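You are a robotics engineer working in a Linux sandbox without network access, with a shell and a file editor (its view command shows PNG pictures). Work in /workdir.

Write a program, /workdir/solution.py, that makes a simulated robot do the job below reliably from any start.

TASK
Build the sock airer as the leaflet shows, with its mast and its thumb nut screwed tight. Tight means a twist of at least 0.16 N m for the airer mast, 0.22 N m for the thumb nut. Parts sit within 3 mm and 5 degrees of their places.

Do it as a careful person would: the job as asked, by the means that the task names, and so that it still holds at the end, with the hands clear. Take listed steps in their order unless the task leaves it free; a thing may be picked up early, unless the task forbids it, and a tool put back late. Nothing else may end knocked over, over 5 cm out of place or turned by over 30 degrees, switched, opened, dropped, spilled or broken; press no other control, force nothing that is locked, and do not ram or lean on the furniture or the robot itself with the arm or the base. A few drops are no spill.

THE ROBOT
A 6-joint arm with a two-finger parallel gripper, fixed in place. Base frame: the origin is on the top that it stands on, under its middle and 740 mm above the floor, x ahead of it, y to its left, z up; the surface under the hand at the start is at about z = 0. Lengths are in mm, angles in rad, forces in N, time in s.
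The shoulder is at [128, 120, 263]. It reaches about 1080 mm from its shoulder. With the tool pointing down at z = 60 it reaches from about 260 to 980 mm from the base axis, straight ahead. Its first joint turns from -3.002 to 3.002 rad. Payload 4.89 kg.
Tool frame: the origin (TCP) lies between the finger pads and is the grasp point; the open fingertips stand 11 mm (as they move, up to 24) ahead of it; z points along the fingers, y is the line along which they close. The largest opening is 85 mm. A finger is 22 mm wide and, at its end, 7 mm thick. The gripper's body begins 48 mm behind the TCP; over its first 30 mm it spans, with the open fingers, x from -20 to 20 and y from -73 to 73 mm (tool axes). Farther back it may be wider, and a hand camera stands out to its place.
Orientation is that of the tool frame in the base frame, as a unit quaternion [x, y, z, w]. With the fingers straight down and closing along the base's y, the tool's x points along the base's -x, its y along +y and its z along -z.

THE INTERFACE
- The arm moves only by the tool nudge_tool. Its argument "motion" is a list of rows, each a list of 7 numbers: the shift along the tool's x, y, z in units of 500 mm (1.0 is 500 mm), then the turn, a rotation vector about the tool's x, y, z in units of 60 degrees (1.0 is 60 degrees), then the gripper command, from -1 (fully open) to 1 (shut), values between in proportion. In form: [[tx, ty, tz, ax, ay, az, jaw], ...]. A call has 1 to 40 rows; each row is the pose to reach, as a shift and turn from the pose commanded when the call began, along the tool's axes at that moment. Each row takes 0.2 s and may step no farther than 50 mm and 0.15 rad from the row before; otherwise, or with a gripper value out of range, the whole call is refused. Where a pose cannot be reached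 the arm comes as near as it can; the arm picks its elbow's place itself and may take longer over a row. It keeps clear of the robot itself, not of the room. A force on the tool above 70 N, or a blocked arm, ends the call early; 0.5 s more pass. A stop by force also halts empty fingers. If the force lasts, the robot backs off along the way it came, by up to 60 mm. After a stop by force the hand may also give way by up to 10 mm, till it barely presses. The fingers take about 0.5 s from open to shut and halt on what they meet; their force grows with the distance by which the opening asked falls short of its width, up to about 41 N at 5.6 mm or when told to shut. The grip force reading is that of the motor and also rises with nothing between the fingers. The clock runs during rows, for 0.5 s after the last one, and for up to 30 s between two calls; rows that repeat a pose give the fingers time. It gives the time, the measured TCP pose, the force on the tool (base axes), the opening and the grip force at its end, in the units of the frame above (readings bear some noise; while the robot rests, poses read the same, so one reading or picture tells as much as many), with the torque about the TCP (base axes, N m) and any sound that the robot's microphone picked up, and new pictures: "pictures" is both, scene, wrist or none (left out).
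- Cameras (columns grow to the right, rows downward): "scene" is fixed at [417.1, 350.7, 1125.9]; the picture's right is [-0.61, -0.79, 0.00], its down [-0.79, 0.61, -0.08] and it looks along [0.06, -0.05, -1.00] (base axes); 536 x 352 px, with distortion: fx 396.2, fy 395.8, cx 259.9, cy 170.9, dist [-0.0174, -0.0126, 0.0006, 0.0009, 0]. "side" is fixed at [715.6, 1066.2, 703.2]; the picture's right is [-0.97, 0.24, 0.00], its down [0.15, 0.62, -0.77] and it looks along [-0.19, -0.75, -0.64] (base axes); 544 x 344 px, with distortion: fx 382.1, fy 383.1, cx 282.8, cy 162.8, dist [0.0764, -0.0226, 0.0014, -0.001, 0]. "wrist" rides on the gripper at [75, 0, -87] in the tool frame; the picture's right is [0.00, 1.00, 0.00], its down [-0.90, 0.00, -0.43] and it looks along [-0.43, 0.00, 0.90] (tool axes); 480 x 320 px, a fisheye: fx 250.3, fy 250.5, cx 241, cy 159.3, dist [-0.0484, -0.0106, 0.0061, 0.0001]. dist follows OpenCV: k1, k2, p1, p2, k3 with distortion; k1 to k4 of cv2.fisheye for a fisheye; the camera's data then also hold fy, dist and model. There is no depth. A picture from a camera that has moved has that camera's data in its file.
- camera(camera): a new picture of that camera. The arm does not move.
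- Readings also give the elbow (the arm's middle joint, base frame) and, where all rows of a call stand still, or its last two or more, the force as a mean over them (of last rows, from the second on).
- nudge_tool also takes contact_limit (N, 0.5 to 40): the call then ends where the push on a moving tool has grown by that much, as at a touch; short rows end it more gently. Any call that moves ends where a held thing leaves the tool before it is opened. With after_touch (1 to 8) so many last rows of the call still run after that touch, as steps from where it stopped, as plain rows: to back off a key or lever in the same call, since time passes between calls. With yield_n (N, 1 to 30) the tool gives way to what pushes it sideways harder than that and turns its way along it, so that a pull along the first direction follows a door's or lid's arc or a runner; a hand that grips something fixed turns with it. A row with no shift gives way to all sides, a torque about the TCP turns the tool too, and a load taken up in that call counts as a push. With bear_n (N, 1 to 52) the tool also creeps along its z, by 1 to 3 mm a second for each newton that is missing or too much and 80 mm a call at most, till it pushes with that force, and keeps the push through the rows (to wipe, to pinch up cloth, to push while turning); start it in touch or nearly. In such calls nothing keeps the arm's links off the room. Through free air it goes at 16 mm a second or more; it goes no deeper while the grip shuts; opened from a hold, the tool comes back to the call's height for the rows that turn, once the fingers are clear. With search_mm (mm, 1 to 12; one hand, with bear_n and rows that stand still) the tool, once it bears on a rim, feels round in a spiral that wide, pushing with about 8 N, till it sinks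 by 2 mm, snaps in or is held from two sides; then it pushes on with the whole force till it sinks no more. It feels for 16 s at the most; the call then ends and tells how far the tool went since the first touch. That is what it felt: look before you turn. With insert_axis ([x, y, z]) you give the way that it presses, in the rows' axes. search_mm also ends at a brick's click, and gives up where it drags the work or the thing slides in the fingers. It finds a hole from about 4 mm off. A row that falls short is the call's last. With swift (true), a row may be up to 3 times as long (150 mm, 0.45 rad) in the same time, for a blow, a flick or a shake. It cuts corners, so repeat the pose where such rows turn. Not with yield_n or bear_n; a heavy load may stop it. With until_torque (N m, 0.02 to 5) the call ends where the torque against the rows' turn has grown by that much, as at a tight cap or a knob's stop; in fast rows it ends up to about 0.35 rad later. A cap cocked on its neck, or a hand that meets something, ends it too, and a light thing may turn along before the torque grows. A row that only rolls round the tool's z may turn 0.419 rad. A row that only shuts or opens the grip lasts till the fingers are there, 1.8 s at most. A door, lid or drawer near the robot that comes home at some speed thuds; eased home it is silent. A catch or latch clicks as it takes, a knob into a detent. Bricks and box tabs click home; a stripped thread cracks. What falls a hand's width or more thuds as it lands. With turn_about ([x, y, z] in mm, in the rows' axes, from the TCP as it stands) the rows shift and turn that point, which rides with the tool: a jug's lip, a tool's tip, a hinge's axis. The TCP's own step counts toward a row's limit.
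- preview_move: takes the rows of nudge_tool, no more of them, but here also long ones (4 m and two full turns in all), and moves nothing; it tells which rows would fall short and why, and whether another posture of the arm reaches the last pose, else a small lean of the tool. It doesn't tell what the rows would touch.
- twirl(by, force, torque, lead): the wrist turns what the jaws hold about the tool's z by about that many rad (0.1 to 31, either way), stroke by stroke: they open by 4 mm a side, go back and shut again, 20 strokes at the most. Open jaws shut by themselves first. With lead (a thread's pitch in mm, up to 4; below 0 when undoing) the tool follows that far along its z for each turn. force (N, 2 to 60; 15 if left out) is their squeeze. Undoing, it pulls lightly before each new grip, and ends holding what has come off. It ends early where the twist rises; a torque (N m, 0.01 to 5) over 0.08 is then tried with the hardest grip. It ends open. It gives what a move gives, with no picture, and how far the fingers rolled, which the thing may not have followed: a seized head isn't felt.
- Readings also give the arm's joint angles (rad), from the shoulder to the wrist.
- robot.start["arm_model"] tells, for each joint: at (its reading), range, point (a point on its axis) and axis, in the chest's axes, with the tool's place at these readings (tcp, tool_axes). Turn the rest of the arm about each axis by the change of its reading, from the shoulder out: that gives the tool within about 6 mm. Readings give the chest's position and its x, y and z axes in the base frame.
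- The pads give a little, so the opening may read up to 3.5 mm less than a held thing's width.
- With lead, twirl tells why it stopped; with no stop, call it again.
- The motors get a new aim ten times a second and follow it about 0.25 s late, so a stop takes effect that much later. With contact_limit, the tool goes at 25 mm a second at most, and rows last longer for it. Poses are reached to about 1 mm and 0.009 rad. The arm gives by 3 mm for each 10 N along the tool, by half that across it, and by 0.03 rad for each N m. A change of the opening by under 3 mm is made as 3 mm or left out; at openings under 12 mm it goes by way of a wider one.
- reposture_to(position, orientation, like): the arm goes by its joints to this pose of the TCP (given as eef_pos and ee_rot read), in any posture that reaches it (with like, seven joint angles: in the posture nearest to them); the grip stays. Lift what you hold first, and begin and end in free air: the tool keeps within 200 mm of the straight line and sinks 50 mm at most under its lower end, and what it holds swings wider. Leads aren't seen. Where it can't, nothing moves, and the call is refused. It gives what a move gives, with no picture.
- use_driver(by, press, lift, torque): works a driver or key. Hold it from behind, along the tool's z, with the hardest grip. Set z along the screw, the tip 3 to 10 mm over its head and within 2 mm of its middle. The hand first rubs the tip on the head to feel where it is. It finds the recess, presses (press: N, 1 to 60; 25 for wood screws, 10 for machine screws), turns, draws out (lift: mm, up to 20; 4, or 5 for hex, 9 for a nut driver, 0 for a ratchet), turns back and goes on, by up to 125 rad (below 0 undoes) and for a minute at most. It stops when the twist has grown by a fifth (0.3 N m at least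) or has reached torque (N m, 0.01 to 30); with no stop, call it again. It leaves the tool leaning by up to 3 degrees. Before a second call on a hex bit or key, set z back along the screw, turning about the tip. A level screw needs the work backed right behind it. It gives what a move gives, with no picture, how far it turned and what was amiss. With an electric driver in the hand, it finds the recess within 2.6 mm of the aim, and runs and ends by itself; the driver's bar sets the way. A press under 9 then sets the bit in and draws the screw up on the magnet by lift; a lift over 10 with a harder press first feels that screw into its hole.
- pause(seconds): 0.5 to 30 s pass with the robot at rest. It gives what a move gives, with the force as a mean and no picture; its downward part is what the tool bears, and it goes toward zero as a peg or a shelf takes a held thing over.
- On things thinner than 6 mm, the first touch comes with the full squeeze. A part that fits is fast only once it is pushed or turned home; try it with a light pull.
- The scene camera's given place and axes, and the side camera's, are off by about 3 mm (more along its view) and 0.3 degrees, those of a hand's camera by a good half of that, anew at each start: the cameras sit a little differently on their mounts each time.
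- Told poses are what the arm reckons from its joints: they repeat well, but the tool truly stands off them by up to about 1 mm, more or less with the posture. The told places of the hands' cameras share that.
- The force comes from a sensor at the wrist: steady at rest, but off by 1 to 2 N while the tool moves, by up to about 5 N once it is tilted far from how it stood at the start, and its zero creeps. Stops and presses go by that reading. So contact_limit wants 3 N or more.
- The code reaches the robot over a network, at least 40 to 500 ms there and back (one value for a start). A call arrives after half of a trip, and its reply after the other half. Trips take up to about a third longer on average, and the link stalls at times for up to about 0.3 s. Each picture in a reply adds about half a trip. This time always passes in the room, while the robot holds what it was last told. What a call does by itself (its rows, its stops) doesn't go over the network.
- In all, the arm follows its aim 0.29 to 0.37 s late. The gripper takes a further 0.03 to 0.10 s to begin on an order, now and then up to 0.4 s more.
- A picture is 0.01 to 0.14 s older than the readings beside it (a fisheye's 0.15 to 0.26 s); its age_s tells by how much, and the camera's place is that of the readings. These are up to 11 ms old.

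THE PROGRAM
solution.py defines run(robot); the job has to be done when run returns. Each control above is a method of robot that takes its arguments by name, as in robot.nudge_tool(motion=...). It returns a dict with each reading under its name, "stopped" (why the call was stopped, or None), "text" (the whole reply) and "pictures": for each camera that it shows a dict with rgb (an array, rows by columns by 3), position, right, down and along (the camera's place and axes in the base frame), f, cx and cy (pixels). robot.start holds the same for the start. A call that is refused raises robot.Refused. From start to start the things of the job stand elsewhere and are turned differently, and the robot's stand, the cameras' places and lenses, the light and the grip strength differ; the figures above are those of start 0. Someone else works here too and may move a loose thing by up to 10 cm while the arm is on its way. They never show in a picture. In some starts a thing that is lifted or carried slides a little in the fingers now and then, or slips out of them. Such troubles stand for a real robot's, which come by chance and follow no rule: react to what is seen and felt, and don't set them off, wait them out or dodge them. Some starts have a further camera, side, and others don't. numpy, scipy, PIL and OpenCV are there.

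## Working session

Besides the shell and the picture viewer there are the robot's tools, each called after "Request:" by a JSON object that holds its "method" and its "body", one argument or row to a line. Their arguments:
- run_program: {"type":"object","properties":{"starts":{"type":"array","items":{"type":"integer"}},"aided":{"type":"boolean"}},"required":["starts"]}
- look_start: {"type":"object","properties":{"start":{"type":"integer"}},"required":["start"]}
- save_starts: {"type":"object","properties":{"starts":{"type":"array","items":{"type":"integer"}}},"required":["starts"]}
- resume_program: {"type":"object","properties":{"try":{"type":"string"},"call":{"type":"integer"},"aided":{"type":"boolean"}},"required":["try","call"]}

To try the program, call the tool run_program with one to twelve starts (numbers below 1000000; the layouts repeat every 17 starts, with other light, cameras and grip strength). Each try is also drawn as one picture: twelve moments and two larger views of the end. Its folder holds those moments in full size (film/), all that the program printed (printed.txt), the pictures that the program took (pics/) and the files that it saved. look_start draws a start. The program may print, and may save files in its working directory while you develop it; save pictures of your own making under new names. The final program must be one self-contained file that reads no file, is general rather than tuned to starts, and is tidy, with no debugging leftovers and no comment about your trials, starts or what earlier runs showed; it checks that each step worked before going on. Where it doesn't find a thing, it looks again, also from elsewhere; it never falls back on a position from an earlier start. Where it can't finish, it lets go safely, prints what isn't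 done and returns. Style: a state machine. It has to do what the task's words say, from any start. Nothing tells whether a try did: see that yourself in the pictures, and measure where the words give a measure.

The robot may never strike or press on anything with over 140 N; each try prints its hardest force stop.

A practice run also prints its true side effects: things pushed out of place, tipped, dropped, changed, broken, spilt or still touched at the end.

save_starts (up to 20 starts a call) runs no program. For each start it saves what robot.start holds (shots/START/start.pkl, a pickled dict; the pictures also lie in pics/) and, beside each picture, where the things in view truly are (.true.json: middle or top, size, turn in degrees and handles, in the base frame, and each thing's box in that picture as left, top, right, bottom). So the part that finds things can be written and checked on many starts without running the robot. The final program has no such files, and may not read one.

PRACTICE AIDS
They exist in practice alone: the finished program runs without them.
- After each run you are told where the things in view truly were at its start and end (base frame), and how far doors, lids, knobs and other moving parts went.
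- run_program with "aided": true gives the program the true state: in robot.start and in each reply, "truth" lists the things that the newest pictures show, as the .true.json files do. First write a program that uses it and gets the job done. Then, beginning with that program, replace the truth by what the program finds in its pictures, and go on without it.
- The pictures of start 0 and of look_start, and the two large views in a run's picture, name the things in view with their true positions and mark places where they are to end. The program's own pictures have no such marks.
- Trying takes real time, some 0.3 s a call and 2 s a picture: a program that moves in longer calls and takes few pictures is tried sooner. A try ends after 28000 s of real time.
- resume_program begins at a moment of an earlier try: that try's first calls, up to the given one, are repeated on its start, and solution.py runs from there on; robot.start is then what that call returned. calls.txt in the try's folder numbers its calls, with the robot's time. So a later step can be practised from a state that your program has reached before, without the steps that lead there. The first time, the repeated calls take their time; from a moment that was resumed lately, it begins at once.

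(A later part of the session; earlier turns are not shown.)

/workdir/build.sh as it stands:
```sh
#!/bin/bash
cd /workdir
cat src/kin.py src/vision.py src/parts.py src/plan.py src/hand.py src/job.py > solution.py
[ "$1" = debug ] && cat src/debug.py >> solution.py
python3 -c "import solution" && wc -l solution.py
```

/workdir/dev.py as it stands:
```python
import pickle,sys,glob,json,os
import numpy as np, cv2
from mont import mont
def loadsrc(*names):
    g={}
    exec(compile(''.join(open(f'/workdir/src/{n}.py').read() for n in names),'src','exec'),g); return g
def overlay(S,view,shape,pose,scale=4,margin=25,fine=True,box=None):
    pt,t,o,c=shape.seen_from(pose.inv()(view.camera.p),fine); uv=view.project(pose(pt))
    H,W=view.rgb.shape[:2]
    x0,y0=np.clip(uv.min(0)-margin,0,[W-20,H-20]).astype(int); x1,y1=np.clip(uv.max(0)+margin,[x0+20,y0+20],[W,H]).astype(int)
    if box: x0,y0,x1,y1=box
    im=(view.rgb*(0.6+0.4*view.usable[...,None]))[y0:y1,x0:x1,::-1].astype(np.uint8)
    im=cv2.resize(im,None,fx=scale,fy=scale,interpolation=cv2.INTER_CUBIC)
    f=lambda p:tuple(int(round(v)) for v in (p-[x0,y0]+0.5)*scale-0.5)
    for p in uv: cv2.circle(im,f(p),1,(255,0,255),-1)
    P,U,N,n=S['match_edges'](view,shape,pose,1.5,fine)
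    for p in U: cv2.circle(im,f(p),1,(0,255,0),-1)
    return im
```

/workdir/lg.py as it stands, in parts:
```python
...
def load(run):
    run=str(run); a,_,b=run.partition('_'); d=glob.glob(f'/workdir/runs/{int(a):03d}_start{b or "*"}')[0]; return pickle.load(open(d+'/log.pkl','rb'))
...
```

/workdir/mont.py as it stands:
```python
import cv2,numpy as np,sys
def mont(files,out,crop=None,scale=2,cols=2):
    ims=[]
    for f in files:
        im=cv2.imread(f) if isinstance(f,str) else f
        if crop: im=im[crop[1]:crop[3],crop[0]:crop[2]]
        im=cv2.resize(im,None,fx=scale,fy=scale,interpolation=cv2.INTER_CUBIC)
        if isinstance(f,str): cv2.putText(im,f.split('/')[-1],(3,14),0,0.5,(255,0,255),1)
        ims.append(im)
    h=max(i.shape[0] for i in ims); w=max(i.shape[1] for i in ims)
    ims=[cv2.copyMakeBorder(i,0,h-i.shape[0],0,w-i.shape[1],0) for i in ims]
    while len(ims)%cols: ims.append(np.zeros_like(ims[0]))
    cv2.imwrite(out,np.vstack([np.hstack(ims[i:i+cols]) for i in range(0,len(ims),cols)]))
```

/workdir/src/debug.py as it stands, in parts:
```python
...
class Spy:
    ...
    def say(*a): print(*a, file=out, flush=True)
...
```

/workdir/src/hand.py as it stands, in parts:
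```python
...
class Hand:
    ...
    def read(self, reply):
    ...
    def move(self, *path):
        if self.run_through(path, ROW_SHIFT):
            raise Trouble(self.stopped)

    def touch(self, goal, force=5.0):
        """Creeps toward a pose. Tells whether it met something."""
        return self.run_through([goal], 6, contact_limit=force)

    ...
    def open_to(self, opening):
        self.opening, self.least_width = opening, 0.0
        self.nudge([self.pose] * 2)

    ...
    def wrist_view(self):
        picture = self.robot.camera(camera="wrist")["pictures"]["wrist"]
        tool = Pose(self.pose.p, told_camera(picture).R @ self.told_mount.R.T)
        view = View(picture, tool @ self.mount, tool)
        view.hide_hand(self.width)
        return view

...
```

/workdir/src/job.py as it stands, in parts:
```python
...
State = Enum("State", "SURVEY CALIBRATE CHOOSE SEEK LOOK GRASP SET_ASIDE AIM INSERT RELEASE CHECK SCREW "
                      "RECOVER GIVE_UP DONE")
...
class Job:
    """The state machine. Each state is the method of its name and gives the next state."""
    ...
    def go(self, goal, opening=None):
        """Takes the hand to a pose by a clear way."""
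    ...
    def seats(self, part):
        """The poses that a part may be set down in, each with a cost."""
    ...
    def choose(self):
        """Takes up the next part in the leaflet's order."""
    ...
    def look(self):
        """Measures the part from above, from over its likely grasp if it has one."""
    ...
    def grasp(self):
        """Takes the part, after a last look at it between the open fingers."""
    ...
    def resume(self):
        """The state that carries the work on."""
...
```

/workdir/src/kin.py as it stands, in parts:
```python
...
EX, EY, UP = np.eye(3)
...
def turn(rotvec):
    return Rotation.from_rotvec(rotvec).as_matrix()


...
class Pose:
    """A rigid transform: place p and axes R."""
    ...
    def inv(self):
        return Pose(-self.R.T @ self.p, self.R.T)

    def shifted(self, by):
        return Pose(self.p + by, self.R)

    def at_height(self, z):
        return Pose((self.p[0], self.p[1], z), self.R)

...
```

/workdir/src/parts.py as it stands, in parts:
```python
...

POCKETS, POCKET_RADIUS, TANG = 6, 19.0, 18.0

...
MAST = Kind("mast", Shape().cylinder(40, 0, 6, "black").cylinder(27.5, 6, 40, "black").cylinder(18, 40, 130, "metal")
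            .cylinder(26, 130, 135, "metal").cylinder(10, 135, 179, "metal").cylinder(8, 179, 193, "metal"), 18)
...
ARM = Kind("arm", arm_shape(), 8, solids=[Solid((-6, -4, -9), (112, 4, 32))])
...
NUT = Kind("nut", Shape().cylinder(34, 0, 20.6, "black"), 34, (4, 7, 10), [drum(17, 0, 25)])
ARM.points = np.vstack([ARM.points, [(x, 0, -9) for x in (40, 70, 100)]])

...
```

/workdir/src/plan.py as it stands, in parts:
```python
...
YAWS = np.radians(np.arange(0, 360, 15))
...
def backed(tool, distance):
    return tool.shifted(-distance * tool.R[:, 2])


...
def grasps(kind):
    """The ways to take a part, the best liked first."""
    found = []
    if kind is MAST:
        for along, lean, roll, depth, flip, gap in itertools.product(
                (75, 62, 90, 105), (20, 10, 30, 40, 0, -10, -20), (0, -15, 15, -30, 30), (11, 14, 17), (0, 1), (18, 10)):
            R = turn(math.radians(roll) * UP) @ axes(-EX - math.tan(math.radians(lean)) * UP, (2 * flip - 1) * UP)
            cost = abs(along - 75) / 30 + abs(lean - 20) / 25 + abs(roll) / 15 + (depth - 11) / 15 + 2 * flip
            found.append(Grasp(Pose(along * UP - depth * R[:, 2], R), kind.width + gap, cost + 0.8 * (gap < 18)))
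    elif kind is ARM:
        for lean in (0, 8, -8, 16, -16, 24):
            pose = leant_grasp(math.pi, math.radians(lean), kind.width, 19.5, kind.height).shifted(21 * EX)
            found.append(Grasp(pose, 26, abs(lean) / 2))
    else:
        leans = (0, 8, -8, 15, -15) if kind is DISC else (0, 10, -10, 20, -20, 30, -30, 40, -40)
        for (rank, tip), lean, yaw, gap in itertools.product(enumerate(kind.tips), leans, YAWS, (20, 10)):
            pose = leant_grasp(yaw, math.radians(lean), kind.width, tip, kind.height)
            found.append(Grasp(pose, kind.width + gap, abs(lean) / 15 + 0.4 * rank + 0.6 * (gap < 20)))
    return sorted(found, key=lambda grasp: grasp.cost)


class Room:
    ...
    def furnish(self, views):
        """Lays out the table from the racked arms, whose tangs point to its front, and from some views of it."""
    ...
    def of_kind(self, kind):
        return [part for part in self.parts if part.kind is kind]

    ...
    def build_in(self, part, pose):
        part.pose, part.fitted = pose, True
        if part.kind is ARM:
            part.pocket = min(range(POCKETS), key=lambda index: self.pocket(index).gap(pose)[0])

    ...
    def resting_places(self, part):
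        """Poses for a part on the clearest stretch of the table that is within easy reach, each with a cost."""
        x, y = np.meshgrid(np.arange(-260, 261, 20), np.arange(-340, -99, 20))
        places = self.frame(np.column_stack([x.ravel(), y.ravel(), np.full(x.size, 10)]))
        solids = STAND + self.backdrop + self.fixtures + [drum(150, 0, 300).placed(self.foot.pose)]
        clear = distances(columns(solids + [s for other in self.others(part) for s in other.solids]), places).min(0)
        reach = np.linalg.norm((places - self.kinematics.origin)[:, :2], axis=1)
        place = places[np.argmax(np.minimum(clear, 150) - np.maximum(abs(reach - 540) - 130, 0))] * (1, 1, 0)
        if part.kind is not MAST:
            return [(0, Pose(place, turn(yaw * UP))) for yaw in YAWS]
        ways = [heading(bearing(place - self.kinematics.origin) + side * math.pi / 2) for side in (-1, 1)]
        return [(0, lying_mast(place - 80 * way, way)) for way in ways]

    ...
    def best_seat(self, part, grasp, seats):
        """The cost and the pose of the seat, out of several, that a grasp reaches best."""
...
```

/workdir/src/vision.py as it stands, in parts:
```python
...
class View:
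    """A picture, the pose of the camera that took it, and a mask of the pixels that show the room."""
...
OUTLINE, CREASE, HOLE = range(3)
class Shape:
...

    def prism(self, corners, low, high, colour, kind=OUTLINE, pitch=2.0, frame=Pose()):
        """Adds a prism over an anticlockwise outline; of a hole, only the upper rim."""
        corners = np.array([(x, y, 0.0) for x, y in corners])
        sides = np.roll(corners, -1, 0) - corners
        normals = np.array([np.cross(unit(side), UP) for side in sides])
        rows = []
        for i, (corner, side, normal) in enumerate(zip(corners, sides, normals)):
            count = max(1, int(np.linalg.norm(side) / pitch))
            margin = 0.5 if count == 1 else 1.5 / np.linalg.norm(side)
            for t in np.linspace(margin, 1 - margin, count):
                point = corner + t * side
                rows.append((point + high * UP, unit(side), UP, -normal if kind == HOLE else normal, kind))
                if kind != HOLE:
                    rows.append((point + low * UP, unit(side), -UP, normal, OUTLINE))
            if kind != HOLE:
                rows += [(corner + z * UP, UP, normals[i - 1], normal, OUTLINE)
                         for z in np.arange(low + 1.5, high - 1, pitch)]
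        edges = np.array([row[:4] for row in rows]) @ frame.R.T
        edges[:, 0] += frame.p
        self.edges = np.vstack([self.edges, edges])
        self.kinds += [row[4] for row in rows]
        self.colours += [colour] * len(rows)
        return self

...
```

```bash
cd /workdir && cat src/kin.py src/debug.py && cat lg.py tr.py t26.py
```

```text
"""Builds the sock airer: dish, mast, crown, six arms, locking disc and thumb nut, in the leaflet's order.

Every part is found in pictures, taken with a grasp planned round its neighbours, measured again
in the fingers, and felt onto its seat. Lengths are in mm, angles in rad, in the robot's base frame.
"""
import copy
import itertools
import math
from dataclasses import dataclass, replace
from enum import Enum
from functools import cached_property, lru_cache

import cv2
import numpy as np
from scipy import ndimage
from scipy.optimize import least_squares
from scipy.spatial.transform import Rotation

EX, EY, UP = np.eye(3)
ARM_JOINTS = [0, 1, 3, 4, 5, 6]


# ---------------------------------------------------------------- geometry

def unit(v):
    v = np.asarray(v, float)
    return v / np.linalg.norm(v)


def turn(rotvec):
    return Rotation.from_rotvec(rotvec).as_matrix()


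def rotvec(matrix):
    return Rotation.from_matrix(matrix).as_rotvec()


def heading(angle):
    return np.array([math.cos(angle), math.sin(angle), 0.0])


def bearing(v):
    return math.atan2(v[1], v[0])


def wrap(angle, period=2 * math.pi):
    return (angle + period / 2) % period - period / 2


def axes(z, x_hint):
    """Rotation whose z is given and whose x lies as near to x_hint as it can."""
    z = unit(z)
    x = unit(x_hint - z * (x_hint @ z))
    return np.column_stack([x, np.cross(z, x), z])


def shortest_turn(start, end):
    """The rotation vector that takes one unit vector to another."""
    axis = np.cross(start, end)
    return axis * math.atan2(np.linalg.norm(axis), start @ end) / (np.linalg.norm(axis) + 1e-12)


def pointing_down(yaw, lean=0.0):
    """Tool axes with the camera's side toward yaw, and the hand leant toward that side by lean."""
    return axes(-UP, heading(yaw)) @ turn(-lean * EY)


class Pose:
    """A rigid transform: place p and axes R."""

    def __init__(self, p=(0.0, 0.0, 0.0), R=np.eye(3)):
        self.p, self.R = np.array(p, float), np.array(R, float)

    def __matmul__(self, other):
        return Pose(self.p + self.R @ other.p, self.R @ other.R)

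    def __call__(self, points):
        return np.asarray(points, float) @ self.R.T + self.p

    def inv(self):
        return Pose(-self.R.T @ self.p, self.R.T)

    def shifted(self, by):
        return Pose(self.p + by, self.R)

    def at_height(self, z):
        return Pose((self.p[0], self.p[1], z), self.R)

    def toward(self, other, t):
        return Pose(self.p + t * (other.p - self.p), self.R @ turn(t * rotvec(self.R.T @ other.R)))

    def gap(self, other):
        """Distance and angle to another pose."""
        return np.linalg.norm(other.p - self.p), np.linalg.norm(rotvec(self.R.T @ other.R))


class Kinematics:
    """Closed-form model of the arm, elbow up, in the posture family that it starts in."""

    def __init__(self, start):
        model = start["arm_model"]
        point = np.array(model["point"])[ARM_JOINTS]
        side = np.array(model["axis"][1])
        self.range = np.array(model["range"])[ARM_JOINTS]
        self.origin = np.array(start["chest position"]) + point[0]
        flat = point - np.outer(point @ side, side)
        self.upper, self.fore = np.linalg.norm(np.diff(flat[1:4], axis=0), axis=1)
        self.offset = (point[5] - point[0]) @ side
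        self.wrist = math.sqrt(np.sum((flat[5] - flat[4]) ** 2) - ((point[5] - point[4]) @ model["axis"][6]) ** 2)
        self.tool = (np.array(model["tcp"]) - point[4]) @ model["axis"][6]

    def chain(self, q):
        """The tool's pose, and the shoulder, elbow and three wrist points."""
        out, side = heading(q[0]), heading(q[0] + math.pi / 2)
        elbow = self.origin + self.upper * (math.sin(q[1]) * out + math.cos(q[1]) * UP)
        wrist1 = elbow + self.fore * (math.sin(q[1] + q[2]) * out + math.cos(q[1] + q[2]) * UP)
        pitch = q[1] + q[2] - q[3]
        link = math.cos(pitch) * out - math.sin(pitch) * UP
        wrist2 = wrist1 + self.offset * side
        wrist3 = wrist2 + self.wrist * link
        z = math.cos(q[4]) * side - math.sin(q[4]) * (math.sin(pitch) * out + math.cos(pitch) * UP)
        x = -link * math.cos(q[5]) - np.cross(z, link) * math.sin(q[5])
        pose = Pose(wrist3 + self.tool * z, np.column_stack([x, np.cross(z, x), z]))
        return pose, (self.origin, elbow, wrist1, wrist2, wrist3)

    def swivel(self, point):
        """The first joint's angle with the wrist over a point: the one yaw that the camera's side cannot face."""
        x, y, _ = point - self.origin
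        return math.atan2(y, x) - math.asin(self.offset / max(math.hypot(x, y), self.offset))

    def solve(self, pose):
        """Joint angles for a pose, or None where it is out of reach or near a limit."""
        z = pose.R[:, 2]
        centre = pose.p - self.tool * z - self.origin
        if math.hypot(centre[0], centre[1]) < self.offset + 40:
            return None
        q0 = self.swivel(centre + self.origin)
        out, side = heading(q0), heading(q0 + math.pi / 2)
        q4 = math.acos(np.clip(z @ side, -1, 1))
        pitch = math.atan2(-z @ out, -z[2])
        link = math.cos(pitch) * out - math.sin(pitch) * UP
        wrist1 = centre - self.wrist * link
        a, b = wrist1 @ out, wrist1[2]
        bend = (a * a + b * b - self.upper ** 2 - self.fore ** 2) / (2 * self.upper * self.fore)
        if abs(bend) >= 1:
            return None
        q2 = math.acos(bend)
        q1 = math.atan2(a, b) - math.atan2(self.fore * math.sin(q2), self.upper + self.fore * bend)
        x = pose.R[:, 0]
        q = np.array([q0, q1, q2, q1 + q2 - pitch, q4, math.atan2(-np.cross(z, link) @ x, -link @ x)])
        inside = np.all(q > self.range[:, 0] + 0.06) and np.all(q < self.range[:, 1] - 0.06)
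        return q if inside and q2 > 0.25 and math.sin(q4) > 0.3 else None


# ================= debug wrapper (dev only)
import pickle, time, traceback
np.set_printoptions(suppress=True, linewidth=200, precision=2)
LOG = []
def _true(truth, part):
    c = [t for t in truth or [] if t['name'].endswith(part.kind.name)]
    if not c or part.pose is None: return None
    lo, hi = part.kind.shape.edges[:, 0].min(0), part.kind.shape.edges[:, 0].max(0)
    mid = part.pose({'mast': (0, 0, 97), 'arm': (53, 0, 11), 'nut': (0, 0, 12.5), 'foot': (0, 0, 25)}.get(part.kind.name, (lo + hi) / 2))
    t = min(c, key=lambda t: np.linalg.norm(mid - t['centre']))
    return '%s tilt %s' % ((mid - t['centre']).round(1), t['tilt'])
class Spy:
    def __init__(s, robot): s.r, s.start, s.Refused, s.n, s.truth, s.last = robot, robot.start, robot.Refused, 0, robot.start.get('truth'), None
    def __getattr__(s, name):
        def call(**kw):
            o = getattr(s.r, name)(**kw); s.n += 1; s.last = o
            if name == 'camera': s.truth = o.get('truth')
            s.trace.append((s.n, name, {k: v for k, v in kw.items() if k != 'motion'}, {k: v for k, v in o.items() if k in ('time', 'eef_pos', 'contact_force', 'torque', 'gripper_width', 'stopped')}, ' / '.join(l for l in o['text'].split('\n') if not l.startswith(('time','eef_pos','ee_rot','contact_force','torque','gripper_','joint','elbow','chest','stopped','picture')))[:400]))
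            return o
        return call
    trace = []
def run(robot):
    spy = Spy(robot); job = Job(spy); g = globals(); now = ['']; t0 = time.time()
    out = open('log.txt', 'w')
    def say(*a): print(*a, file=out, flush=True)
    fs = g['fit_shape']
    def fit_shape_(view, shape, pose, slack, stages=WIDE, about=None):
        f = fs(view, shape, pose, slack, stages, about)
        if LOG: LOG[-1]['fits'].append((getattr(shape, 'tag', 'crown'), pose.p, pose.R, f.pose.p, f.pose.R, f.share, f.count))
        say('      fit', getattr(shape, 'tag', 'crown'), '%.2f %d' % (f.share, f.count), 'moved', f.pose.p - pose.p, np.degrees(rotvec(f.pose.R @ pose.R.T)).round(1), 'at', f.pose.p.round(1))
        return f
    for k in (FOOT, DISH, MAST, ARM, DISC, NUT): k.shape.tag = k.name
    LEAFLET.tag = 'leaflet'; BAR.tag = 'arm'; TANG_END.tag = 'tang'; g['fit_shape'] = fit_shape_
    for name in ('wrist_view', 'scene_view'):
        def viewer(f=getattr(job.hand, name), name=name):
            v = f(); pic = dict(v.lens); pic['rgb'] = cv2.imencode('.png', pic['rgb'])[1]
            LOG.append(dict(pic=pic, cam=(v.camera.p, v.camera.R), tool=v.tool and (v.tool.p, v.tool.R), width=job.hand.width, state=now[0], part=job.part.kind.name, truth=spy.truth, fits=[], call=spy.n, usable=cv2.imencode('.png', v.usable.astype(np.uint8))[1],
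                            parts=[(p.kind.name, p.fitted, p.pose and (p.pose.p, p.pose.R)) for p in job.room.parts], grip=job.grip and (job.grip.pose.p, job.grip.pose.R)))
            say('    view', len(LOG) - 1, name, 'call', spy.n, 'tcp', job.hand.pose.p); return v
        setattr(job.hand, name, viewer)
    for st in State:
        if st is State.DONE: continue
        def state(f=getattr(job, st.name.lower()), st=st):
            now[0] = st.name; say(st.name, job.part.kind.name, 'call', spy.n, 't %.0f' % (time.time() - t0)); n0 = len(spy.trace)
            try: return f()
            except Exception as e:
                say('  TROUBLE', repr(e))
                if not isinstance(e, Trouble): say(traceback.format_exc())
                raise
            finally:
                for n, name, kw, o, tail in spy.trace[n0:]:
                    if name != 'camera' and (o.get('stopped') or 'sound' in tail or 'hear' in tail or 'search_mm' in kw or name == 'twirl'): say('    #%d' % n, name, o['eef_pos'], 'F', o['contact_force'], 'w', o['gripper_width'], '|', (str(o.get('stopped') or '')[:75] + (' // ' + tail.replace('\n', ' / ')[:150] if name == 'twirl' or 'sound' in tail or 'hear' in tail or 'search_mm' in kw else '')), 'SEARCH' * ('search_mm' in kw))
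                if st is State.SURVEY:
                    for p in job.room.parts: say('   ', p.kind.name, p.pose and p.pose.p.round())
                    say('    fixtures', len(job.room.fixtures), [job.room.frame.inv()(s.pose.p).round() for s in job.room.fixtures[18:19] + job.room.backdrop[-1:]] if job.room.frame else '')
                if st is State.CALIBRATE: d = job.hand.told_mount.inv() @ job.hand.mount; say('    mount', d.p, rotvec(d.R) * 1000)
                if st is State.GRASP and job.grip: say('    grip', job.grip.pose.p, job.grip.pose.R[:, 2], 'open', job.grip.opening, 'cost %.1f' % job.grip.cost, 'w', job.hand.width, 'aside', job.aside)
                if st in (State.AIM,) and job.grip: say('    grip', job.grip.pose.p, job.grip.pose.R[:, 2], 'seat', job.seat and job.seat.p)
                if st in (State.INSERT,): say('    over seat %.1f' % job.height_over_seat(), 'miss', (((job.hand.pose @ job.grip.pose.inv()).p - job.seat.p) @ job.seat.R)[:2])
                if spy.truth and st in (State.CHECK, State.SCREW): say('    vs truth', _true(spy.truth, job.part), 'foot', _true(spy.truth, job.room.foot))
        setattr(job, st.name.lower(), state)
    try: job.run()
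    finally:
        pickle.dump((LOG, spy.trace), open('log.pkl', 'wb')); print('calls', spy.n, 'views', len(LOG), 'real %.0f s' % (time.time() - t0))
from dev import *
S=loadsrc('kin','vision','parts','plan','hand','job'); globals().update(S)
np.set_printoptions(suppress=True,linewidth=200,precision=2)
KINDS={k.name:k for k in (FOOT,DISH,MAST,CROWN,ARM,DISC,NUT)}
KINDS['tang']=Kind('tang',TANG_END)
def load(run):
    run=str(run); a,_,b=run.partition('_'); d=glob.glob(f'/workdir/runs/{int(a):03d}_start{b or "*"}')[0]; return pickle.load(open(d+'/log.pkl','rb'))
def view_of(e):
    pic=dict(e['pic']); pic['rgb']=cv2.imdecode(pic['rgb'],1)
    v=View(pic,Pose(*e['cam']),e['tool'] and Pose(*e['tool']))
    if e['tool']: v.hide_hand(e['width'])
    else: v.usable=cv2.imdecode(e['usable'],0).astype(np.float32)
    return v
def show(e,i=-1,scale=3,margin=25):
    v=view_of(e); f=e['fits'][i]; return overlay(S,v,KINDS[f[0]].shape,Pose(f[3],f[4]),scale=scale,margin=margin)
def whole(e): return cv2.imdecode(e['pic']['rgb'],1)[:,:,::-1].copy()
if __name__=='__main__':
    L,_=load(sys.argv[1]); ims=[]
    for a in sys.argv[2:]:
        if ':' in a: n,i=a.split(':'); ims.append(show(L[int(n)],int(i)))
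        else: ims.append(whole(L[int(a)]))
    mont(ims,'v/a.png',scale=1,cols=min(len(ims),4 if ':' in sys.argv[2] else 2))
from lg import *
L,T=load(sys.argv[1])
for t in T[int(sys.argv[2])-1:int(sys.argv[3])]:
    o=t[3]
    if t[1]!='camera': print(t[0],t[1][:5],{k:v for k,v in t[2].items() if k!='insert_axis'} or '',o.get('time'),o.get('eef_pos'),'F',o.get('contact_force'),'T',o.get('torque'),o.get('gripper_width'),(o.get('stopped') or '')[:60],t[4][:90])
from lg import *
L,_=load(sys.argv[1]); ims=[]
for i in map(int,sys.argv[2:]):
    e=L[i]; v=view_of(e); g0=v.tool@grasps(ARM)[0].pose.inv(); about=Pose(v.tool((0,0,17)),axes(g0.R[:,2],np.cross(v.tool.R[:,1],g0.R[:,2]))); out=[]
    for a in range(-20,61,5):
        ax=g0.R[:,1]; g=Pose(about.p,turn(math.radians(a)*ax))@Pose(-about.p)@g0
        r=fit_shape(v,ARM.shape,g,(3,0.5,3,0.004,0.06,0.004),NEAR,about); d=g0.inv()@r.pose; out.append((r.share*r.count,r,a,math.degrees(rotvec(d.R)[1]),(g0.R.T@(r.pose(g0.inv()(about.p))-about.p))))
    print(i,' '.join('%d:%.0f/%.2f/%d'%(o[2],o[3],o[1].share,o[1].count) for o in out)); b=max(out,key=lambda o:o[0]); print('   best',b[3],b[4]); ims.append(overlay(S,v,ARM.shape,b[1].pose,scale=4,margin=15))
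    T=[t for t in e['truth'] if t['name'].endswith('arm')]; print('   ',min(T,key=lambda t:np.linalg.norm(b[1].pose((53,0,11))-t['centre'])), b[1].pose((53,0,11)))
mont(ims,'v/a.png',scale=1,cols=len(ims))
```

```bash
cd /workdir && cat src/x_util.py && cut -c1-300 src/x_model.py && cat dev.py && ls runs | tail -12 && ls runs/026_start5 && grep -n -E "TROUBLE|^SCREW|^GIVE" -A0 runs/026_start13/log.txt | head -30
```

```text
def tail(a): print('   ',a.reply['stopped'],'|',a.reply['text'].split('chest axes')[-1].split('\n',1)[-1][:500].replace('\n',' / '))
def T(a,name):
    t=truth(a.robot.camera(camera='scene'),name); return [(t['centre'],t['yaw'],t['tilt'],t['foot_top_z']) for t in t]
def resume(robot,opening):
    st=robot.start; st['arm_model']=MODEL; st.update(robot.pause(seconds=0.5))
    a=Arm(robot); a.opening=opening; return a
MOUNT2=Pose((0.31,1.74,0.28),turn((0.0011,0.0003,-0.0002)))
def look(a,name):
    pic=a.snap(name); return View(pic,a.pose,a.width,MOUNT2)
def search(a,bear=6,mm=3):
    a.read(a.robot.nudge_tool(motion=a.rows([a.pose]*3),bear_n=bear,search_mm=mm)); a.say('search'); print('   ',a.reply['stopped'])
SIDE=Pose((0,0,0),np.column_stack([EX,UP,-EY]))
ARM=Shape(1.5).prism([(0,0),(0,-31.5),(12,-31.5),(12,-13.5),(118,-13.5),(118,0)],-4,4,'blue')
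MODEL= {'at': [-0.71401, 0.15778, 0.0, 1.72351, 1.87972, 1.57062, -0.71506], 'range': [[-2.96706, 2.96706], [-1.65806, 1.95477], [0.0, 0.0], [0.03491, 2.86234], [-1.15192, 4.76475], [-2.96706, 2.96706], [-3.05433, 3.05433]], 'point': [[60.0, 0.0, 0.0], [150.4, 104.3, 0.0], [150.4, 104.3, 0.0], [115.
import pickle,sys,glob,json,os
import numpy as np, cv2
from mont import mont
def loadsrc(*names):
    g={}
    exec(compile(''.join(open(f'/workdir/src/{n}.py').read() for n in names),'src','exec'),g); return g
def overlay(S,view,shape,pose,scale=4,margin=25,fine=True,box=None):
    pt,t,o,c=shape.seen_from(pose.inv()(view.camera.p),fine); uv=view.project(pose(pt))
    H,W=view.rgb.shape[:2]
    x0,y0=np.clip(uv.min(0)-margin,0,[W-20,H-20]).astype(int); x1,y1=np.clip(uv.max(0)+margin,[x0+20,y0+20],[W,H]).astype(int)
    if box: x0,y0,x1,y1=box
    im=(view.rgb*(0.6+0.4*view.usable[...,None]))[y0:y1,x0:x1,::-1].astype(np.uint8)
    im=cv2.resize(im,None,fx=scale,fy=scale,interpolation=cv2.INTER_CUBIC)
    f=lambda p:tuple(int(round(v)) for v in (p-[x0,y0]+0.5)*scale-0.5)
    for p in uv: cv2.circle(im,f(p),1,(255,0,255),-1)
    P,U,N,n=S['match_edges'](view,shape,pose,1.5,fine)
    for p in U: cv2.circle(im,f(p),1,(0,255,0),-1)
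    return im
021_start2
022_start2
024_start2
025_start0
025_start13
025_start5
026_start0
026_start13
026_start15
026_start5
026_start7
026_start9
calls.txt
film
film.png
log.pkl
log.txt
pics
printed.txt
solution.py
65:  TROUBLE Trouble('it has moved')
--
103:SCREW mast call 82 t 127
--
106:  TROUBLE Trouble('the fingers did not get round it')
--
110:SCREW mast call 90 t 140
--
270:  TROUBLE Trouble('it has not stayed in its seat')
--
288:  TROUBLE Trouble('it stays 18 mm over its seat')
--
296:  TROUBLE Trouble('the arm fell short')
--
384:SCREW nut call 352 t 845
```

```bash
cd /workdir && sed -n '95,118p;255,305p' runs/026_start13/log.txt | cut -c1-190; python3 tr.py 26_13 82 90 | cut -c1-200
```

```text
    #78 nudge_tool [387.4, -491.2, 136.6] F [2.9, -1.3, 4.7] w 17.6 | stopped in row 3: the force on the tool changed by as much as was asked; th 
    #79 nudge_tool [387.1, -491.5, 128.7] F [2.5, 0.2, 7.2] w 17.6 | stopped in row 3: it sank and bears again, or is held from two sides; the c // mean force: [3.12, -1.3, 11.82] / the tool
    over seat -0.6 miss [1.   0.07]
RELEASE mast call 79 t 124
CHECK mast call 81 t 126
    view 23 wrist_view call 82 tcp [ 339.1 -504.   119.8]
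      fit mast 0.76 198 moved [-0.93 -0.29 -0.34] [-0.1  0.7 -0. ] at [ 397.4 -488.6   41.7]
    vs truth [ 0.3 -0.3  0. ] tilt 0 foot [ 0.3 -0.3  0. ] tilt 0
SCREW mast call 82 t 127
    view 24 wrist_view call 86 tcp [ 398.7 -488.1  290.6]
      fit foot 1.00 160 moved [ 0.29 -0.27  0.  ] [0. 0. 0.] at [ 398.6 -488.6    0. ]
  TROUBLE Trouble('the fingers did not get round it')
    #88 nudge_tool [398.2, -488.9, 187.8] F [-0.5, 0.6, 2.1] w 40.4 | stopped in row 19: the force on the tool changed by as much as was asked; t 
    vs truth [ 0.6 -0.6  0. ] tilt 0 foot [ 0.6 -0.6  0. ] tilt 0
RECOVER mast call 88 t 137
SCREW mast call 90 t 140
    view 25 wrist_view call 92 tcp [ 398.4 -488.6  289. ]
      fit foot 1.00 153 moved [-0.04  0.02  0.  ] [0. 0. 0.] at [ 398.6 -488.5    0. ]
    view 26 wrist_view call 109 tcp [ 398.2 -488.5  290. ]
      fit foot 1.00 155 moved [-0.33 -0.42  0.  ] [0. 0. 0.] at [ 398.2 -489.     0. ]
    view 27 wrist_view call 110 tcp [ 398.2 -488.5  290. ]
      fit mast 0.89 136 moved [ 0.29  0.03 -1.38] [ 0. -0. -0.] at [ 398.5 -488.9   34.6]
    #105 twirl [398.3, -488.7, 184.1] F [-0.8, 1.1, 0.2] w 38.4 |  // mean force: [-0.79, 1.29, 0.33] / fingers rolled: 19.722 / strokes: 7 
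    #106 twirl [398.0, -488.4, 182.9] F [-0.7, 0.3, 0.4] w 38.4 | the twist at the wrist rose to the torque asked for // mean force: [-0.8, 0.17, 0.32] / fingers rolled: 6.318 / strokes: 5 
AIM arm call 216 t 462
    view 50 wrist_view call 219 tcp [ 344.9 -507.1  262.3]
      fit arm 1.00 123 moved [-1.56 -0.62 -3.4 ] [-1.3  3.5 -0.1] at [ 363.7 -500.9  215.6]
      fit tang 0.99 87 moved [0.05 0.02 0.  ] [-0. -0.  0.] at [ 363.7 -500.9  215.6]
      fit foot 0.96 104 moved [-1.12 -0.25  0.  ] [0. 0. 0.] at [ 397.2 -489.2    0. ]
      fit crown 0.76 115 moved [ 2.56  0.27 -0.2 ] [0.6 0.1 0.6] at [ 400.  -489.   170.6]
    grip [22.33  0.05 45.54] [-0.06  0.   -1.  ] seat [ 382.08 -495.85  176.  ]
INSERT arm call 219 t 472
    #231 nudge_tool [358.7, -502.9, 235.0] F [-1.4, 0.0, 0.4] w 8.0 | stopped in row 3: the force on the tool changed by as much as was asked; th 
    #232 nudge_tool [358.1, -503.3, 219.2] F [-1.0, 0.1, 1.4] w 8.0 | stopped in row 3: it sank and bears again, or is held from two sides; the c // mean force: [-2.09, -0.01, 2.29] / the to
    over seat -1.6 miss [ 1.42 -0.87]
RELEASE arm call 232 t 502
CHECK arm call 234 t 505
    view 51 wrist_view call 235 tcp [ 352.8 -503.5  268.3]
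      fit arm 0.95 260 moved [-3.12 -0.47  5.75] [ 3.5 -3.5  0.4] at [ 379.  -496.3  181.7]
  TROUBLE Trouble('it has not stayed in its seat')
    vs truth [-3.  -1.4 -0.2] tilt 3 foot [-0.8 -0.2  0. ] tilt 0
RECOVER arm call 235 t 506
LOOK arm call 237 t 508
    view 52 wrist_view call 239 tcp [ 347.  -509.   302.9]
      fit arm 0.91 251 moved [0.82 0.55 0.11] [-0.1 -0.   0.9] at [ 379.8 -495.8  181.9]
GRASP arm call 239 t 510
    view 53 wrist_view call 242 tcp [ 356.  -505.6  227.4]
      fit arm 0.95 261 moved [-1.66 -0.7  -0.2 ] [ 0.1  0.  -0.5] at [ 378.1 -496.5  181.7]
    grip [21.   0.  43.5] [ 0.  0. -1.] open 26 cost 0.0 w 8.0 aside False
AIM arm call 245 t 520
    view 54 wrist_view call 247 tcp [ 347.1 -508.4  262.3]
      fit arm 0.96 126 moved [ 1.05  0.43 -2.63] [-0.7  1.7 -0.1] at [ 368.5 -500.9  216.4]
      fit tang 0.90 79 moved [1.64 0.75 0.02] [ 0. -0.  0.] at [ 369.1 -500.6  219.1]
      fit foot 1.00 110 moved [-0.17  0.24  0.  ] [0. 0. 0.] at [ 397. -489.    0.]
      fit crown 0.72 108 moved [-0.12  0.57 -0.18] [0.5 0.5 1. ] at [ 399.7 -488.2  170.4]
    grip [22.79  0.1  43.5 ] [ 0.  0. -1.] seat [ 381.97 -495.41  175.92]
INSERT arm call 247 t 523
  TROUBLE Trouble('it stays 18 mm over its seat')
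    #255 nudge_tool [358.7, -502.5, 237.3] F [-0.2, 0.2, 0.8] w 8.0 | stopped in row 2: the force on the tool changed by as much as was asked; th 
    #260 nudge_tool [358.9, -503.7, 236.6] F [-0.3, -0.2, 1.3] w 8.0 | stopped in row 2: the force on the tool changed by as much as was asked; th 
    #272 nudge_tool [359.2, -503.5, 236.4] F [-0.4, 0.3, 1.3] w 8.0 | stopped in row 2: the force on the tool changed by as much as was asked; th 
    #274 nudge_tool [359.8, -503.5, 236.4] F [-3.4, -0.7, 6.2] w 8.0 |  // mean force: [-1.23, 0.21, 4.61] / the tool went since the first touch: [0.6, 0.0, 0.1] SEARCH
    #275 nudge_tool [359.1, -503.4, 236.3] F [-2.2, 1.8, 5.4] w 8.0 |  // mean force: [-1.24, 0.33, 4.57] / the tool went since the first touch: [-0.7, 0.3, -0.2] SEARCH
    over seat 17.5 miss [-0.25 -0.77]
RECOVER arm call 275 t 648
  TROUBLE Trouble('the arm fell short')
RECOVER arm call 276 t 651
AIM arm call 277 t 652
    view 55 wrist_view call 280 tcp [ 450.3 -465.5  264.7]
      fit arm 0.98 123 moved [-5.03 -2.25 -0.81] [-1.5  3.5 -0.1] at [ 424.8 -476.8  220.2]
      fit tang 0.96 92 moved [0.04 0.01 0.  ] [ 0. -0. -0.] at [ 424.8 -476.8  220.2]
      fit foot 0.92 108 moved [1.45 0.22 0.  ] [0. 0. 0.] at [ 398.5 -488.8    0. ]
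      fit crown 0.77 115 moved [-1.74 -1.15 -0.27] [  0.8  -0.3 -10. ] at [ 399.4 -489.1  170.2]
    grip [25.27  0.24 46.03] [ 0.07  0.   -1.  ] seat [ 417.71 -484.91  176.84]
INSERT arm call 280 t 663
83 nudge  198.4 [370.3, -398.5, 319.8] F [3.0, -0.8, 3.5] T [-0.5, 0.46, 0.45] 40.4  
84 nudge  203.7 [379.3, -443.7, 320.0] F [0.2, 1.3, 0.0] T [-0.21, 0.07, -0.01] 40.4  
85 nudge  206.7 [398.7, -488.1, 290.6] F [-0.2, 0.5, 1.1] T [-0.07, -0.02, -0.01] 40.4  
87 nudge  208.7 [398.6, -488.0, 290.6] F [-0.5, 0.1, 1.2] T [-0.02, -0.06, -0.01] 40.4  
88 nudge {'contact_limit': 5.0} 214.0 [398.2, -488.9, 187.8] F [-0.5, 0.6, 2.1] T [-0.07, -0.06, -0.01] 40.4 stopped in row 19: the force on the tool changed by as much  
89 nudge  215.4 [398.2, -488.9, 187.8] F [-0.7, 0.9, 1.6] T [-0.1, -0.09, -0.01] 40.4  mean force: [-0.53, 0.82, 1.7]
90 nudge  216.9 [398.3, -489.0, 268.1] F [-1.2, 1.1, -0.3] T [-0.16, -0.16, -0.02] 40.4  
```

```bash
cd /workdir && python3 - <<'EOF'
import re
def sub(path, old, new, count=1):
    s=open(path).read(); assert old in s, (path, old); open(path,'w').write(s.replace(old,new,count))
# debug: resume support
sub('src/debug.py', "def run(robot):\n    spy = Spy(robot); job = Job(spy)", '''def _view(e):
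    pic = dict(e['pic']); pic['rgb'] = cv2.imdecode(pic['rgb'], 1)
    v = View(pic, Pose(*e['cam']), e['tool'] and Pose(*e['tool'])); v.usable = cv2.imdecode(e['usable'], 0).astype(np.float32); return v
def _restore(job, folder, call):
    L, _ = pickle.load(open('/workdir/runs/%s/log.pkl' % folder, 'rb')); room = job.room
    def put(e):
        for p, (n, fitted, pose) in zip(room.parts, e['parts']): p.fitted, p.pose = fitted, pose and Pose(*pose)
    put([e for e in L if e['state'] == 'CALIBRATE'][0]); room.furnish([_view(e) for e in L if e['state'] == 'SURVEY'])
    e = [e for e in L if e['call'] <= call and e['tool']][-1]; put(e); job.hand.mount = Pose(*e['tool']).inv() @ Pose(*e['cam'])
    for a in room.of_kind(ARM):
        if a.fitted: room.build_in(a, a.pose)
    job.hand.opening = job.hand.width; job.survey = lambda: State.CHOOSE
def run(robot):
    resumed = 'arm_model' not in robot.start or robot.start.get('time', 0) > 5
    if resumed:
        folder, call, exp = open('/workdir/resume.txt').read().split()
        first = pickle.load(open('/workdir/shots/%d/start.pkl' % (int(folder.split('start')[1]) % 17), 'rb'))
        robot.start.update(robot.pause(seconds=0.5)); robot.start['arm_model'] = first['arm_model']
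        robot.start['pictures'] = {c: robot.camera(camera=c)['pictures'][c] for c in ('scene', 'wrist')}
    spy = Spy(robot); job = Job(spy)
    if resumed: _restore(job, folder, int(call))
    pass''')
sub('src/debug.py', "    try: job.run()\n", "    try:\n        if resumed and exp != '-': exec(open('/workdir/' + exp).read(), dict(g, job=job, say=say, spy=spy, _true=_true))\n        else: job.run()\n")
sub('src/debug.py', "    pass; g = globals()", "    g = globals()")
# vision: denser cross edges
sub('src/vision.py', "kind=OUTLINE, pitch=2.0, frame=Pose()):", "kind=OUTLINE, pitch=2.0, upright_pitch=None, frame=Pose()):")
sub('src/vision.py', "np.arange(low + 1.5, high - 1, pitch)]", "np.arange(low + 1.5, high - 1.4, upright_pitch or pitch)]")
sub('src/plan.py', "kind.width, 19.5, kind.height).shifted(21 * EX)", "kind.width, 6, kind.height).shifted(25 * EX)")
EOF
grep -n "CHOOSE" runs/026_start5/log.txt | head -20; python3 - <<'EOF'
import pickle
s=pickle.load(open('/workdir/shots/5/start.pkl','rb')); print(s.keys())
EOF
```

```text
33:CHOOSE foot call 23 t 35
57:CHOOSE dish call 39 t 53
89:CHOOSE mast call 77 t 197
123:CHOOSE crown call 93 t 216
138:CHOOSE disc call 106 t 238
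161:CHOOSE arm call 132 t 278
184:CHOOSE arm call 158 t 316
207:CHOOSE arm call 175 t 343
230:CHOOSE arm call 192 t 371
253:CHOOSE arm call 216 t 410
277:CHOOSE arm call 234 t 482
301:CHOOSE disc call 250 t 511
336:CHOOSE nut call 288 t 921
dict_keys(['stopped', 'text', 'time', 'eef_pos', 'ee_rot', 'contact_force', 'torque', 'gripper_width', 'gripper_force', 'joint angles', 'elbow', 'chest position', 'chest axes', 'pictures', 'arm_model'])
```

```bash
cd /workdir && python3 - <<'EOF'
def sub(path, old, new, count=1):
    s=open(path).read(); assert old in s, (path, old); open(path,'w').write(s.replace(old,new,count))
sub('src/plan.py', """        if part.kind is not MAST:
            return [(0, Pose(place, turn(yaw * UP))) for yaw in YAWS]
""", """        if part.kind is not MAST:
            origin = Pose((-53, 0, CLIP_DROP) if part.kind is ARM else (0, 0, 0))
            return [(0, Pose(place, turn(yaw * UP)) @ origin) for yaw in YAWS]
""")
sub('src/parts.py', "POCKETS, POCKET_RADIUS, TANG = 6, 19.0, 18.0", "POCKETS, POCKET_RADIUS, TANG, CLIP_DROP = 6, 19.0, 18.0, 9.0")
sub('src/parts.py', "(x, 0, -9) for x", "(x, 0, -CLIP_DROP) for x")
EOF
cat > e1.py <<'EOF'
job.choose(); job.look(); job.grasp(); hand=job.hand; part=job.part; grip0=job.grip
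say('width',hand.width)
def over_crown():
    job.grip=grip0
    seat = job.room.best_seat(part, grip0, job.seats(part))[1]
    job.go(seat.at_height(195+40) @ grip0.pose @ Pose(-15*EX)); v=hand.wrist_view()
    T=[t for t in spy.truth if t['name'].endswith('arm')]; g=hand.pose@grip0.pose.inv(); t=min(T,key=lambda t:np.linalg.norm(g((53,0,11))-t['centre']))
    print('held', g.inv()(t['centre'])-(53,0,11), t['tilt'], hand.width)
over_crown()
rest = job.room.best_seat(part, grip0, job.room.resting_places(part))[1]
for push in (4,7,12,18):
    tool = rest.at_height(2.5) @ Pose(R=turn(-0.7*EY)) @ grip0.pose
    job.go(tool.shifted(60*UP)); hand.touch(tool.shifted(-10*UP),4); z=hand.pose.p[2]
    hand.touch(hand.pose.shifted(-push*UP*0.6-2*UP),35); print('pushed',z-hand.pose.p[2],spy.last['contact_force'],spy.last['torque'])
    hand.move(hand.pose.shifted(90*UP)); over_crown()
tool=rest@grip0.pose
job.go(tool.shifted(90*UP)); print(hand.touch(tool.shifted(-2*UP),4), hand.pose.p[2]-tool.p[2]); print(hand.touch(tool.shifted(-6*UP),12), hand.pose.p[2]-tool.p[2],spy.last['contact_force'])
hand.open_to(26); hand.move(backed(hand.pose,80)); hand.wrist_view()
t=min([t for t in spy.truth if t['name'].endswith('arm')],key=lambda t:np.linalg.norm(rest((53,0,11))-t['centre'])); print(t, rest.inv()(t['centre']))
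EOF
echo "026_start5 132 e1.py" > resume.txt; ./build.sh debug
```

```text
1629 solution.py
```

Request:
{"method": "resume_program", "body": {
  "try": "026_start5",
  "call": 132,
  "aided": true
}}

```text
start 5: the program crashed; ended at 380 s after 14 calls; force stops 0; side effects: sa arm2 is still touched; picture: runs/027_start5/film.png
truly, at the start (base frame, mm): airer foot middle [486.0, 242.0, 25.0], turned -40.0 degrees; drip dish middle [675.0, 151.0, 11.0], turned 143.0 degrees; slotted crown middle [545.0, 395.0, 12.0], turned 16.0 degrees; airer arm middle [879.0, 291.0, 34.0], turned -45.0 degrees; airer arm middle [849.0, 261.0, 34.0], turned -45.0 degrees; airer arm middle [820.0, 231.0, 34.0], turned -45.0 degrees; airer arm middle [511.0, -77.0, 34.0], turned -45.0 degrees; airer arm middle [482.0, -107.0, 34.0], turned -45.0 degrees; airer arm middle [452.0, -136.0, 34.0], turned -45.0 degrees; locking disc middle [369.0, 143.0, 4.0], turned 71.0 degrees; airer mast middle [558.0, 28.0, 15.0], turned -66.0 degrees; thumb nut middle [389.0, -175.0, 13.0], turned -52.0 degrees; sock airer leaflet middle [790.0, -79.0, 133.0], turned -134.0 degrees
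truly, at the end (base frame, mm): airer foot middle [486.0, 242.0, 25.0], turned -40.0 degrees; drip dish middle [486.0, 243.0, 25.0], turned 144.0 degrees; slotted crown middle [486.0, 242.0, 184.0], turned 44.0 degrees; airer arm middle [879.0, 291.0, 34.0], turned -45.0 degrees; airer arm middle [849.0, 261.0, 34.0], turned -45.0 degrees; airer arm middle [569.0, 218.0, 246.0], turned -16.0 degrees; airer arm middle [417.0, 262.0, 183.0], turned 164.0 degrees; airer arm middle [482.0, -107.0, 34.0], turned -45.0 degrees; airer arm middle [452.0, -136.0, 34.0], turned -45.0 degrees; locking disc middle [574.0, 454.0, 4.0], turned 71.0 degrees; airer mast middle [486.0, 242.0, 133.0], turned 61.0 degrees; thumb nut middle [389.0, -175.0, 13.0], turned -52.0 degrees; sock airer leaflet middle [790.0, -79.0, 133.0], turned -134.0 degrees
held [ 0.23 -0.46 -0.34] 1 7.6
calls 11 views 3 real 19 s
Traceback (most recent call last):
  File "solution.py", line 1626, in run
    if resumed and exp != '-': exec(open('/workdir/' + exp).read(), dict(g, job=job, say=say, spy=spy, _true=_true))
                               ~~~~^^^^^^^^^^^^^^^^^^^^^^^^^^^^^^^^^^^^^^^^^^^^^^^^^^^^^^^^^^^^^^^^^^^^^^^^^^^^^^^^^
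  File "<string>", line 13, in <module>
  File "solution.py", line 1189, in go
    raise Trouble("there is no clear way")
<run_path>.Trouble: there is no clear way
```

```bash
cd /workdir && python3 - <<'EOF'
s=open('e1.py').read()
s=s.replace("tool = rest.at_height(2.5) @ Pose(R=turn(-0.7*EY)) @ grip0.pose","tool = job.room.best_seat(part, grip0, [(0,r.at_height(2.5) @ Pose(R=turn(-0.6*EY))) for _,r in job.room.resting_places(part)])[1] @ grip0.pose")
open('e1.py','w').write(s)
EOF
```

```text
(no output)
```

Request:
{"method": "resume_program", "body": {
  "try": "026_start5",
  "call": 132,
  "aided": true
}}

```text
start 5: the program crashed; ended at 389 s after 17 calls; force stops 0; side effects: sa arm2 is still touched; picture: runs/028_start5/film.png
truly, at the start (base frame, mm): airer foot middle [486.0, 242.0, 25.0], turned -40.0 degrees; drip dish middle [675.0, 151.0, 11.0], turned 143.0 degrees; slotted crown middle [545.0, 395.0, 12.0], turned 16.0 degrees; airer arm middle [879.0, 291.0, 34.0], turned -45.0 degrees; airer arm middle [849.0, 261.0, 34.0], turned -45.0 degrees; airer arm middle [820.0, 231.0, 34.0], turned -45.0 degrees; airer arm middle [511.0, -77.0, 34.0], turned -45.0 degrees; airer arm middle [482.0, -107.0, 34.0], turned -45.0 degrees; airer arm middle [452.0, -136.0, 34.0], turned -45.0 degrees; locking disc middle [369.0, 143.0, 4.0], turned 71.0 degrees; airer mast middle [558.0, 28.0, 15.0], turned -66.0 degrees; thumb nut middle [389.0, -175.0, 13.0], turned -52.0 degrees; sock airer leaflet middle [790.0, -79.0, 133.0], turned -134.0 degrees
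truly, at the end (base frame, mm): airer foot middle [486.0, 242.0, 25.0], turned -40.0 degrees; drip dish middle [486.0, 243.0, 25.0], turned 144.0 degrees; slotted crown middle [486.0, 242.0, 184.0], turned 44.0 degrees; airer arm middle [879.0, 291.0, 34.0], turned -45.0 degrees; airer arm middle [849.0, 261.0, 34.0], turned -45.0 degrees; airer arm middle [676.0, 244.0, 42.0], turned 30.0 degrees; airer arm middle [417.0, 262.0, 183.0], turned 164.0 degrees; airer arm middle [482.0, -107.0, 34.0], turned -45.0 degrees; airer arm middle [452.0, -136.0, 34.0], turned -45.0 degrees; locking disc middle [574.0, 454.0, 4.0], turned 71.0 degrees; airer mast middle [486.0, 242.0, 133.0], turned 61.0 degrees; sock airer leaflet middle [790.0, -79.0, 133.0], turned -134.0 degrees
held [-1.02  0.38  0.39] 1 7.6
calls 14 views 3 real 27 s
Traceback (most recent call last):
  File "solution.py", line 1626, in run
    if resumed and exp != '-': exec(open('/workdir/' + exp).read(), dict(g, job=job, say=say, spy=spy, _true=_true))
                               ~~~~^^^^^^^^^^^^^^^^^^^^^^^^^^^^^^^^^^^^^^^^^^^^^^^^^^^^^^^^^^^^^^^^^^^^^^^^^^^^^^^^^
  File "<string>", line 14, in <module>
  File "solution.py", line 1065, in touch
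    return self.run_through([goal], 6, contact_limit=force)
           ~~~~~~~~~~~~~~~~^^^^^^^^^^^^^^^^^^^^^^^^^^^^^^^^
  File "solution.py", line 1055, in run_through
    raise Trouble("the arm fell short")
<run_path>.Trouble: the arm fell short
```

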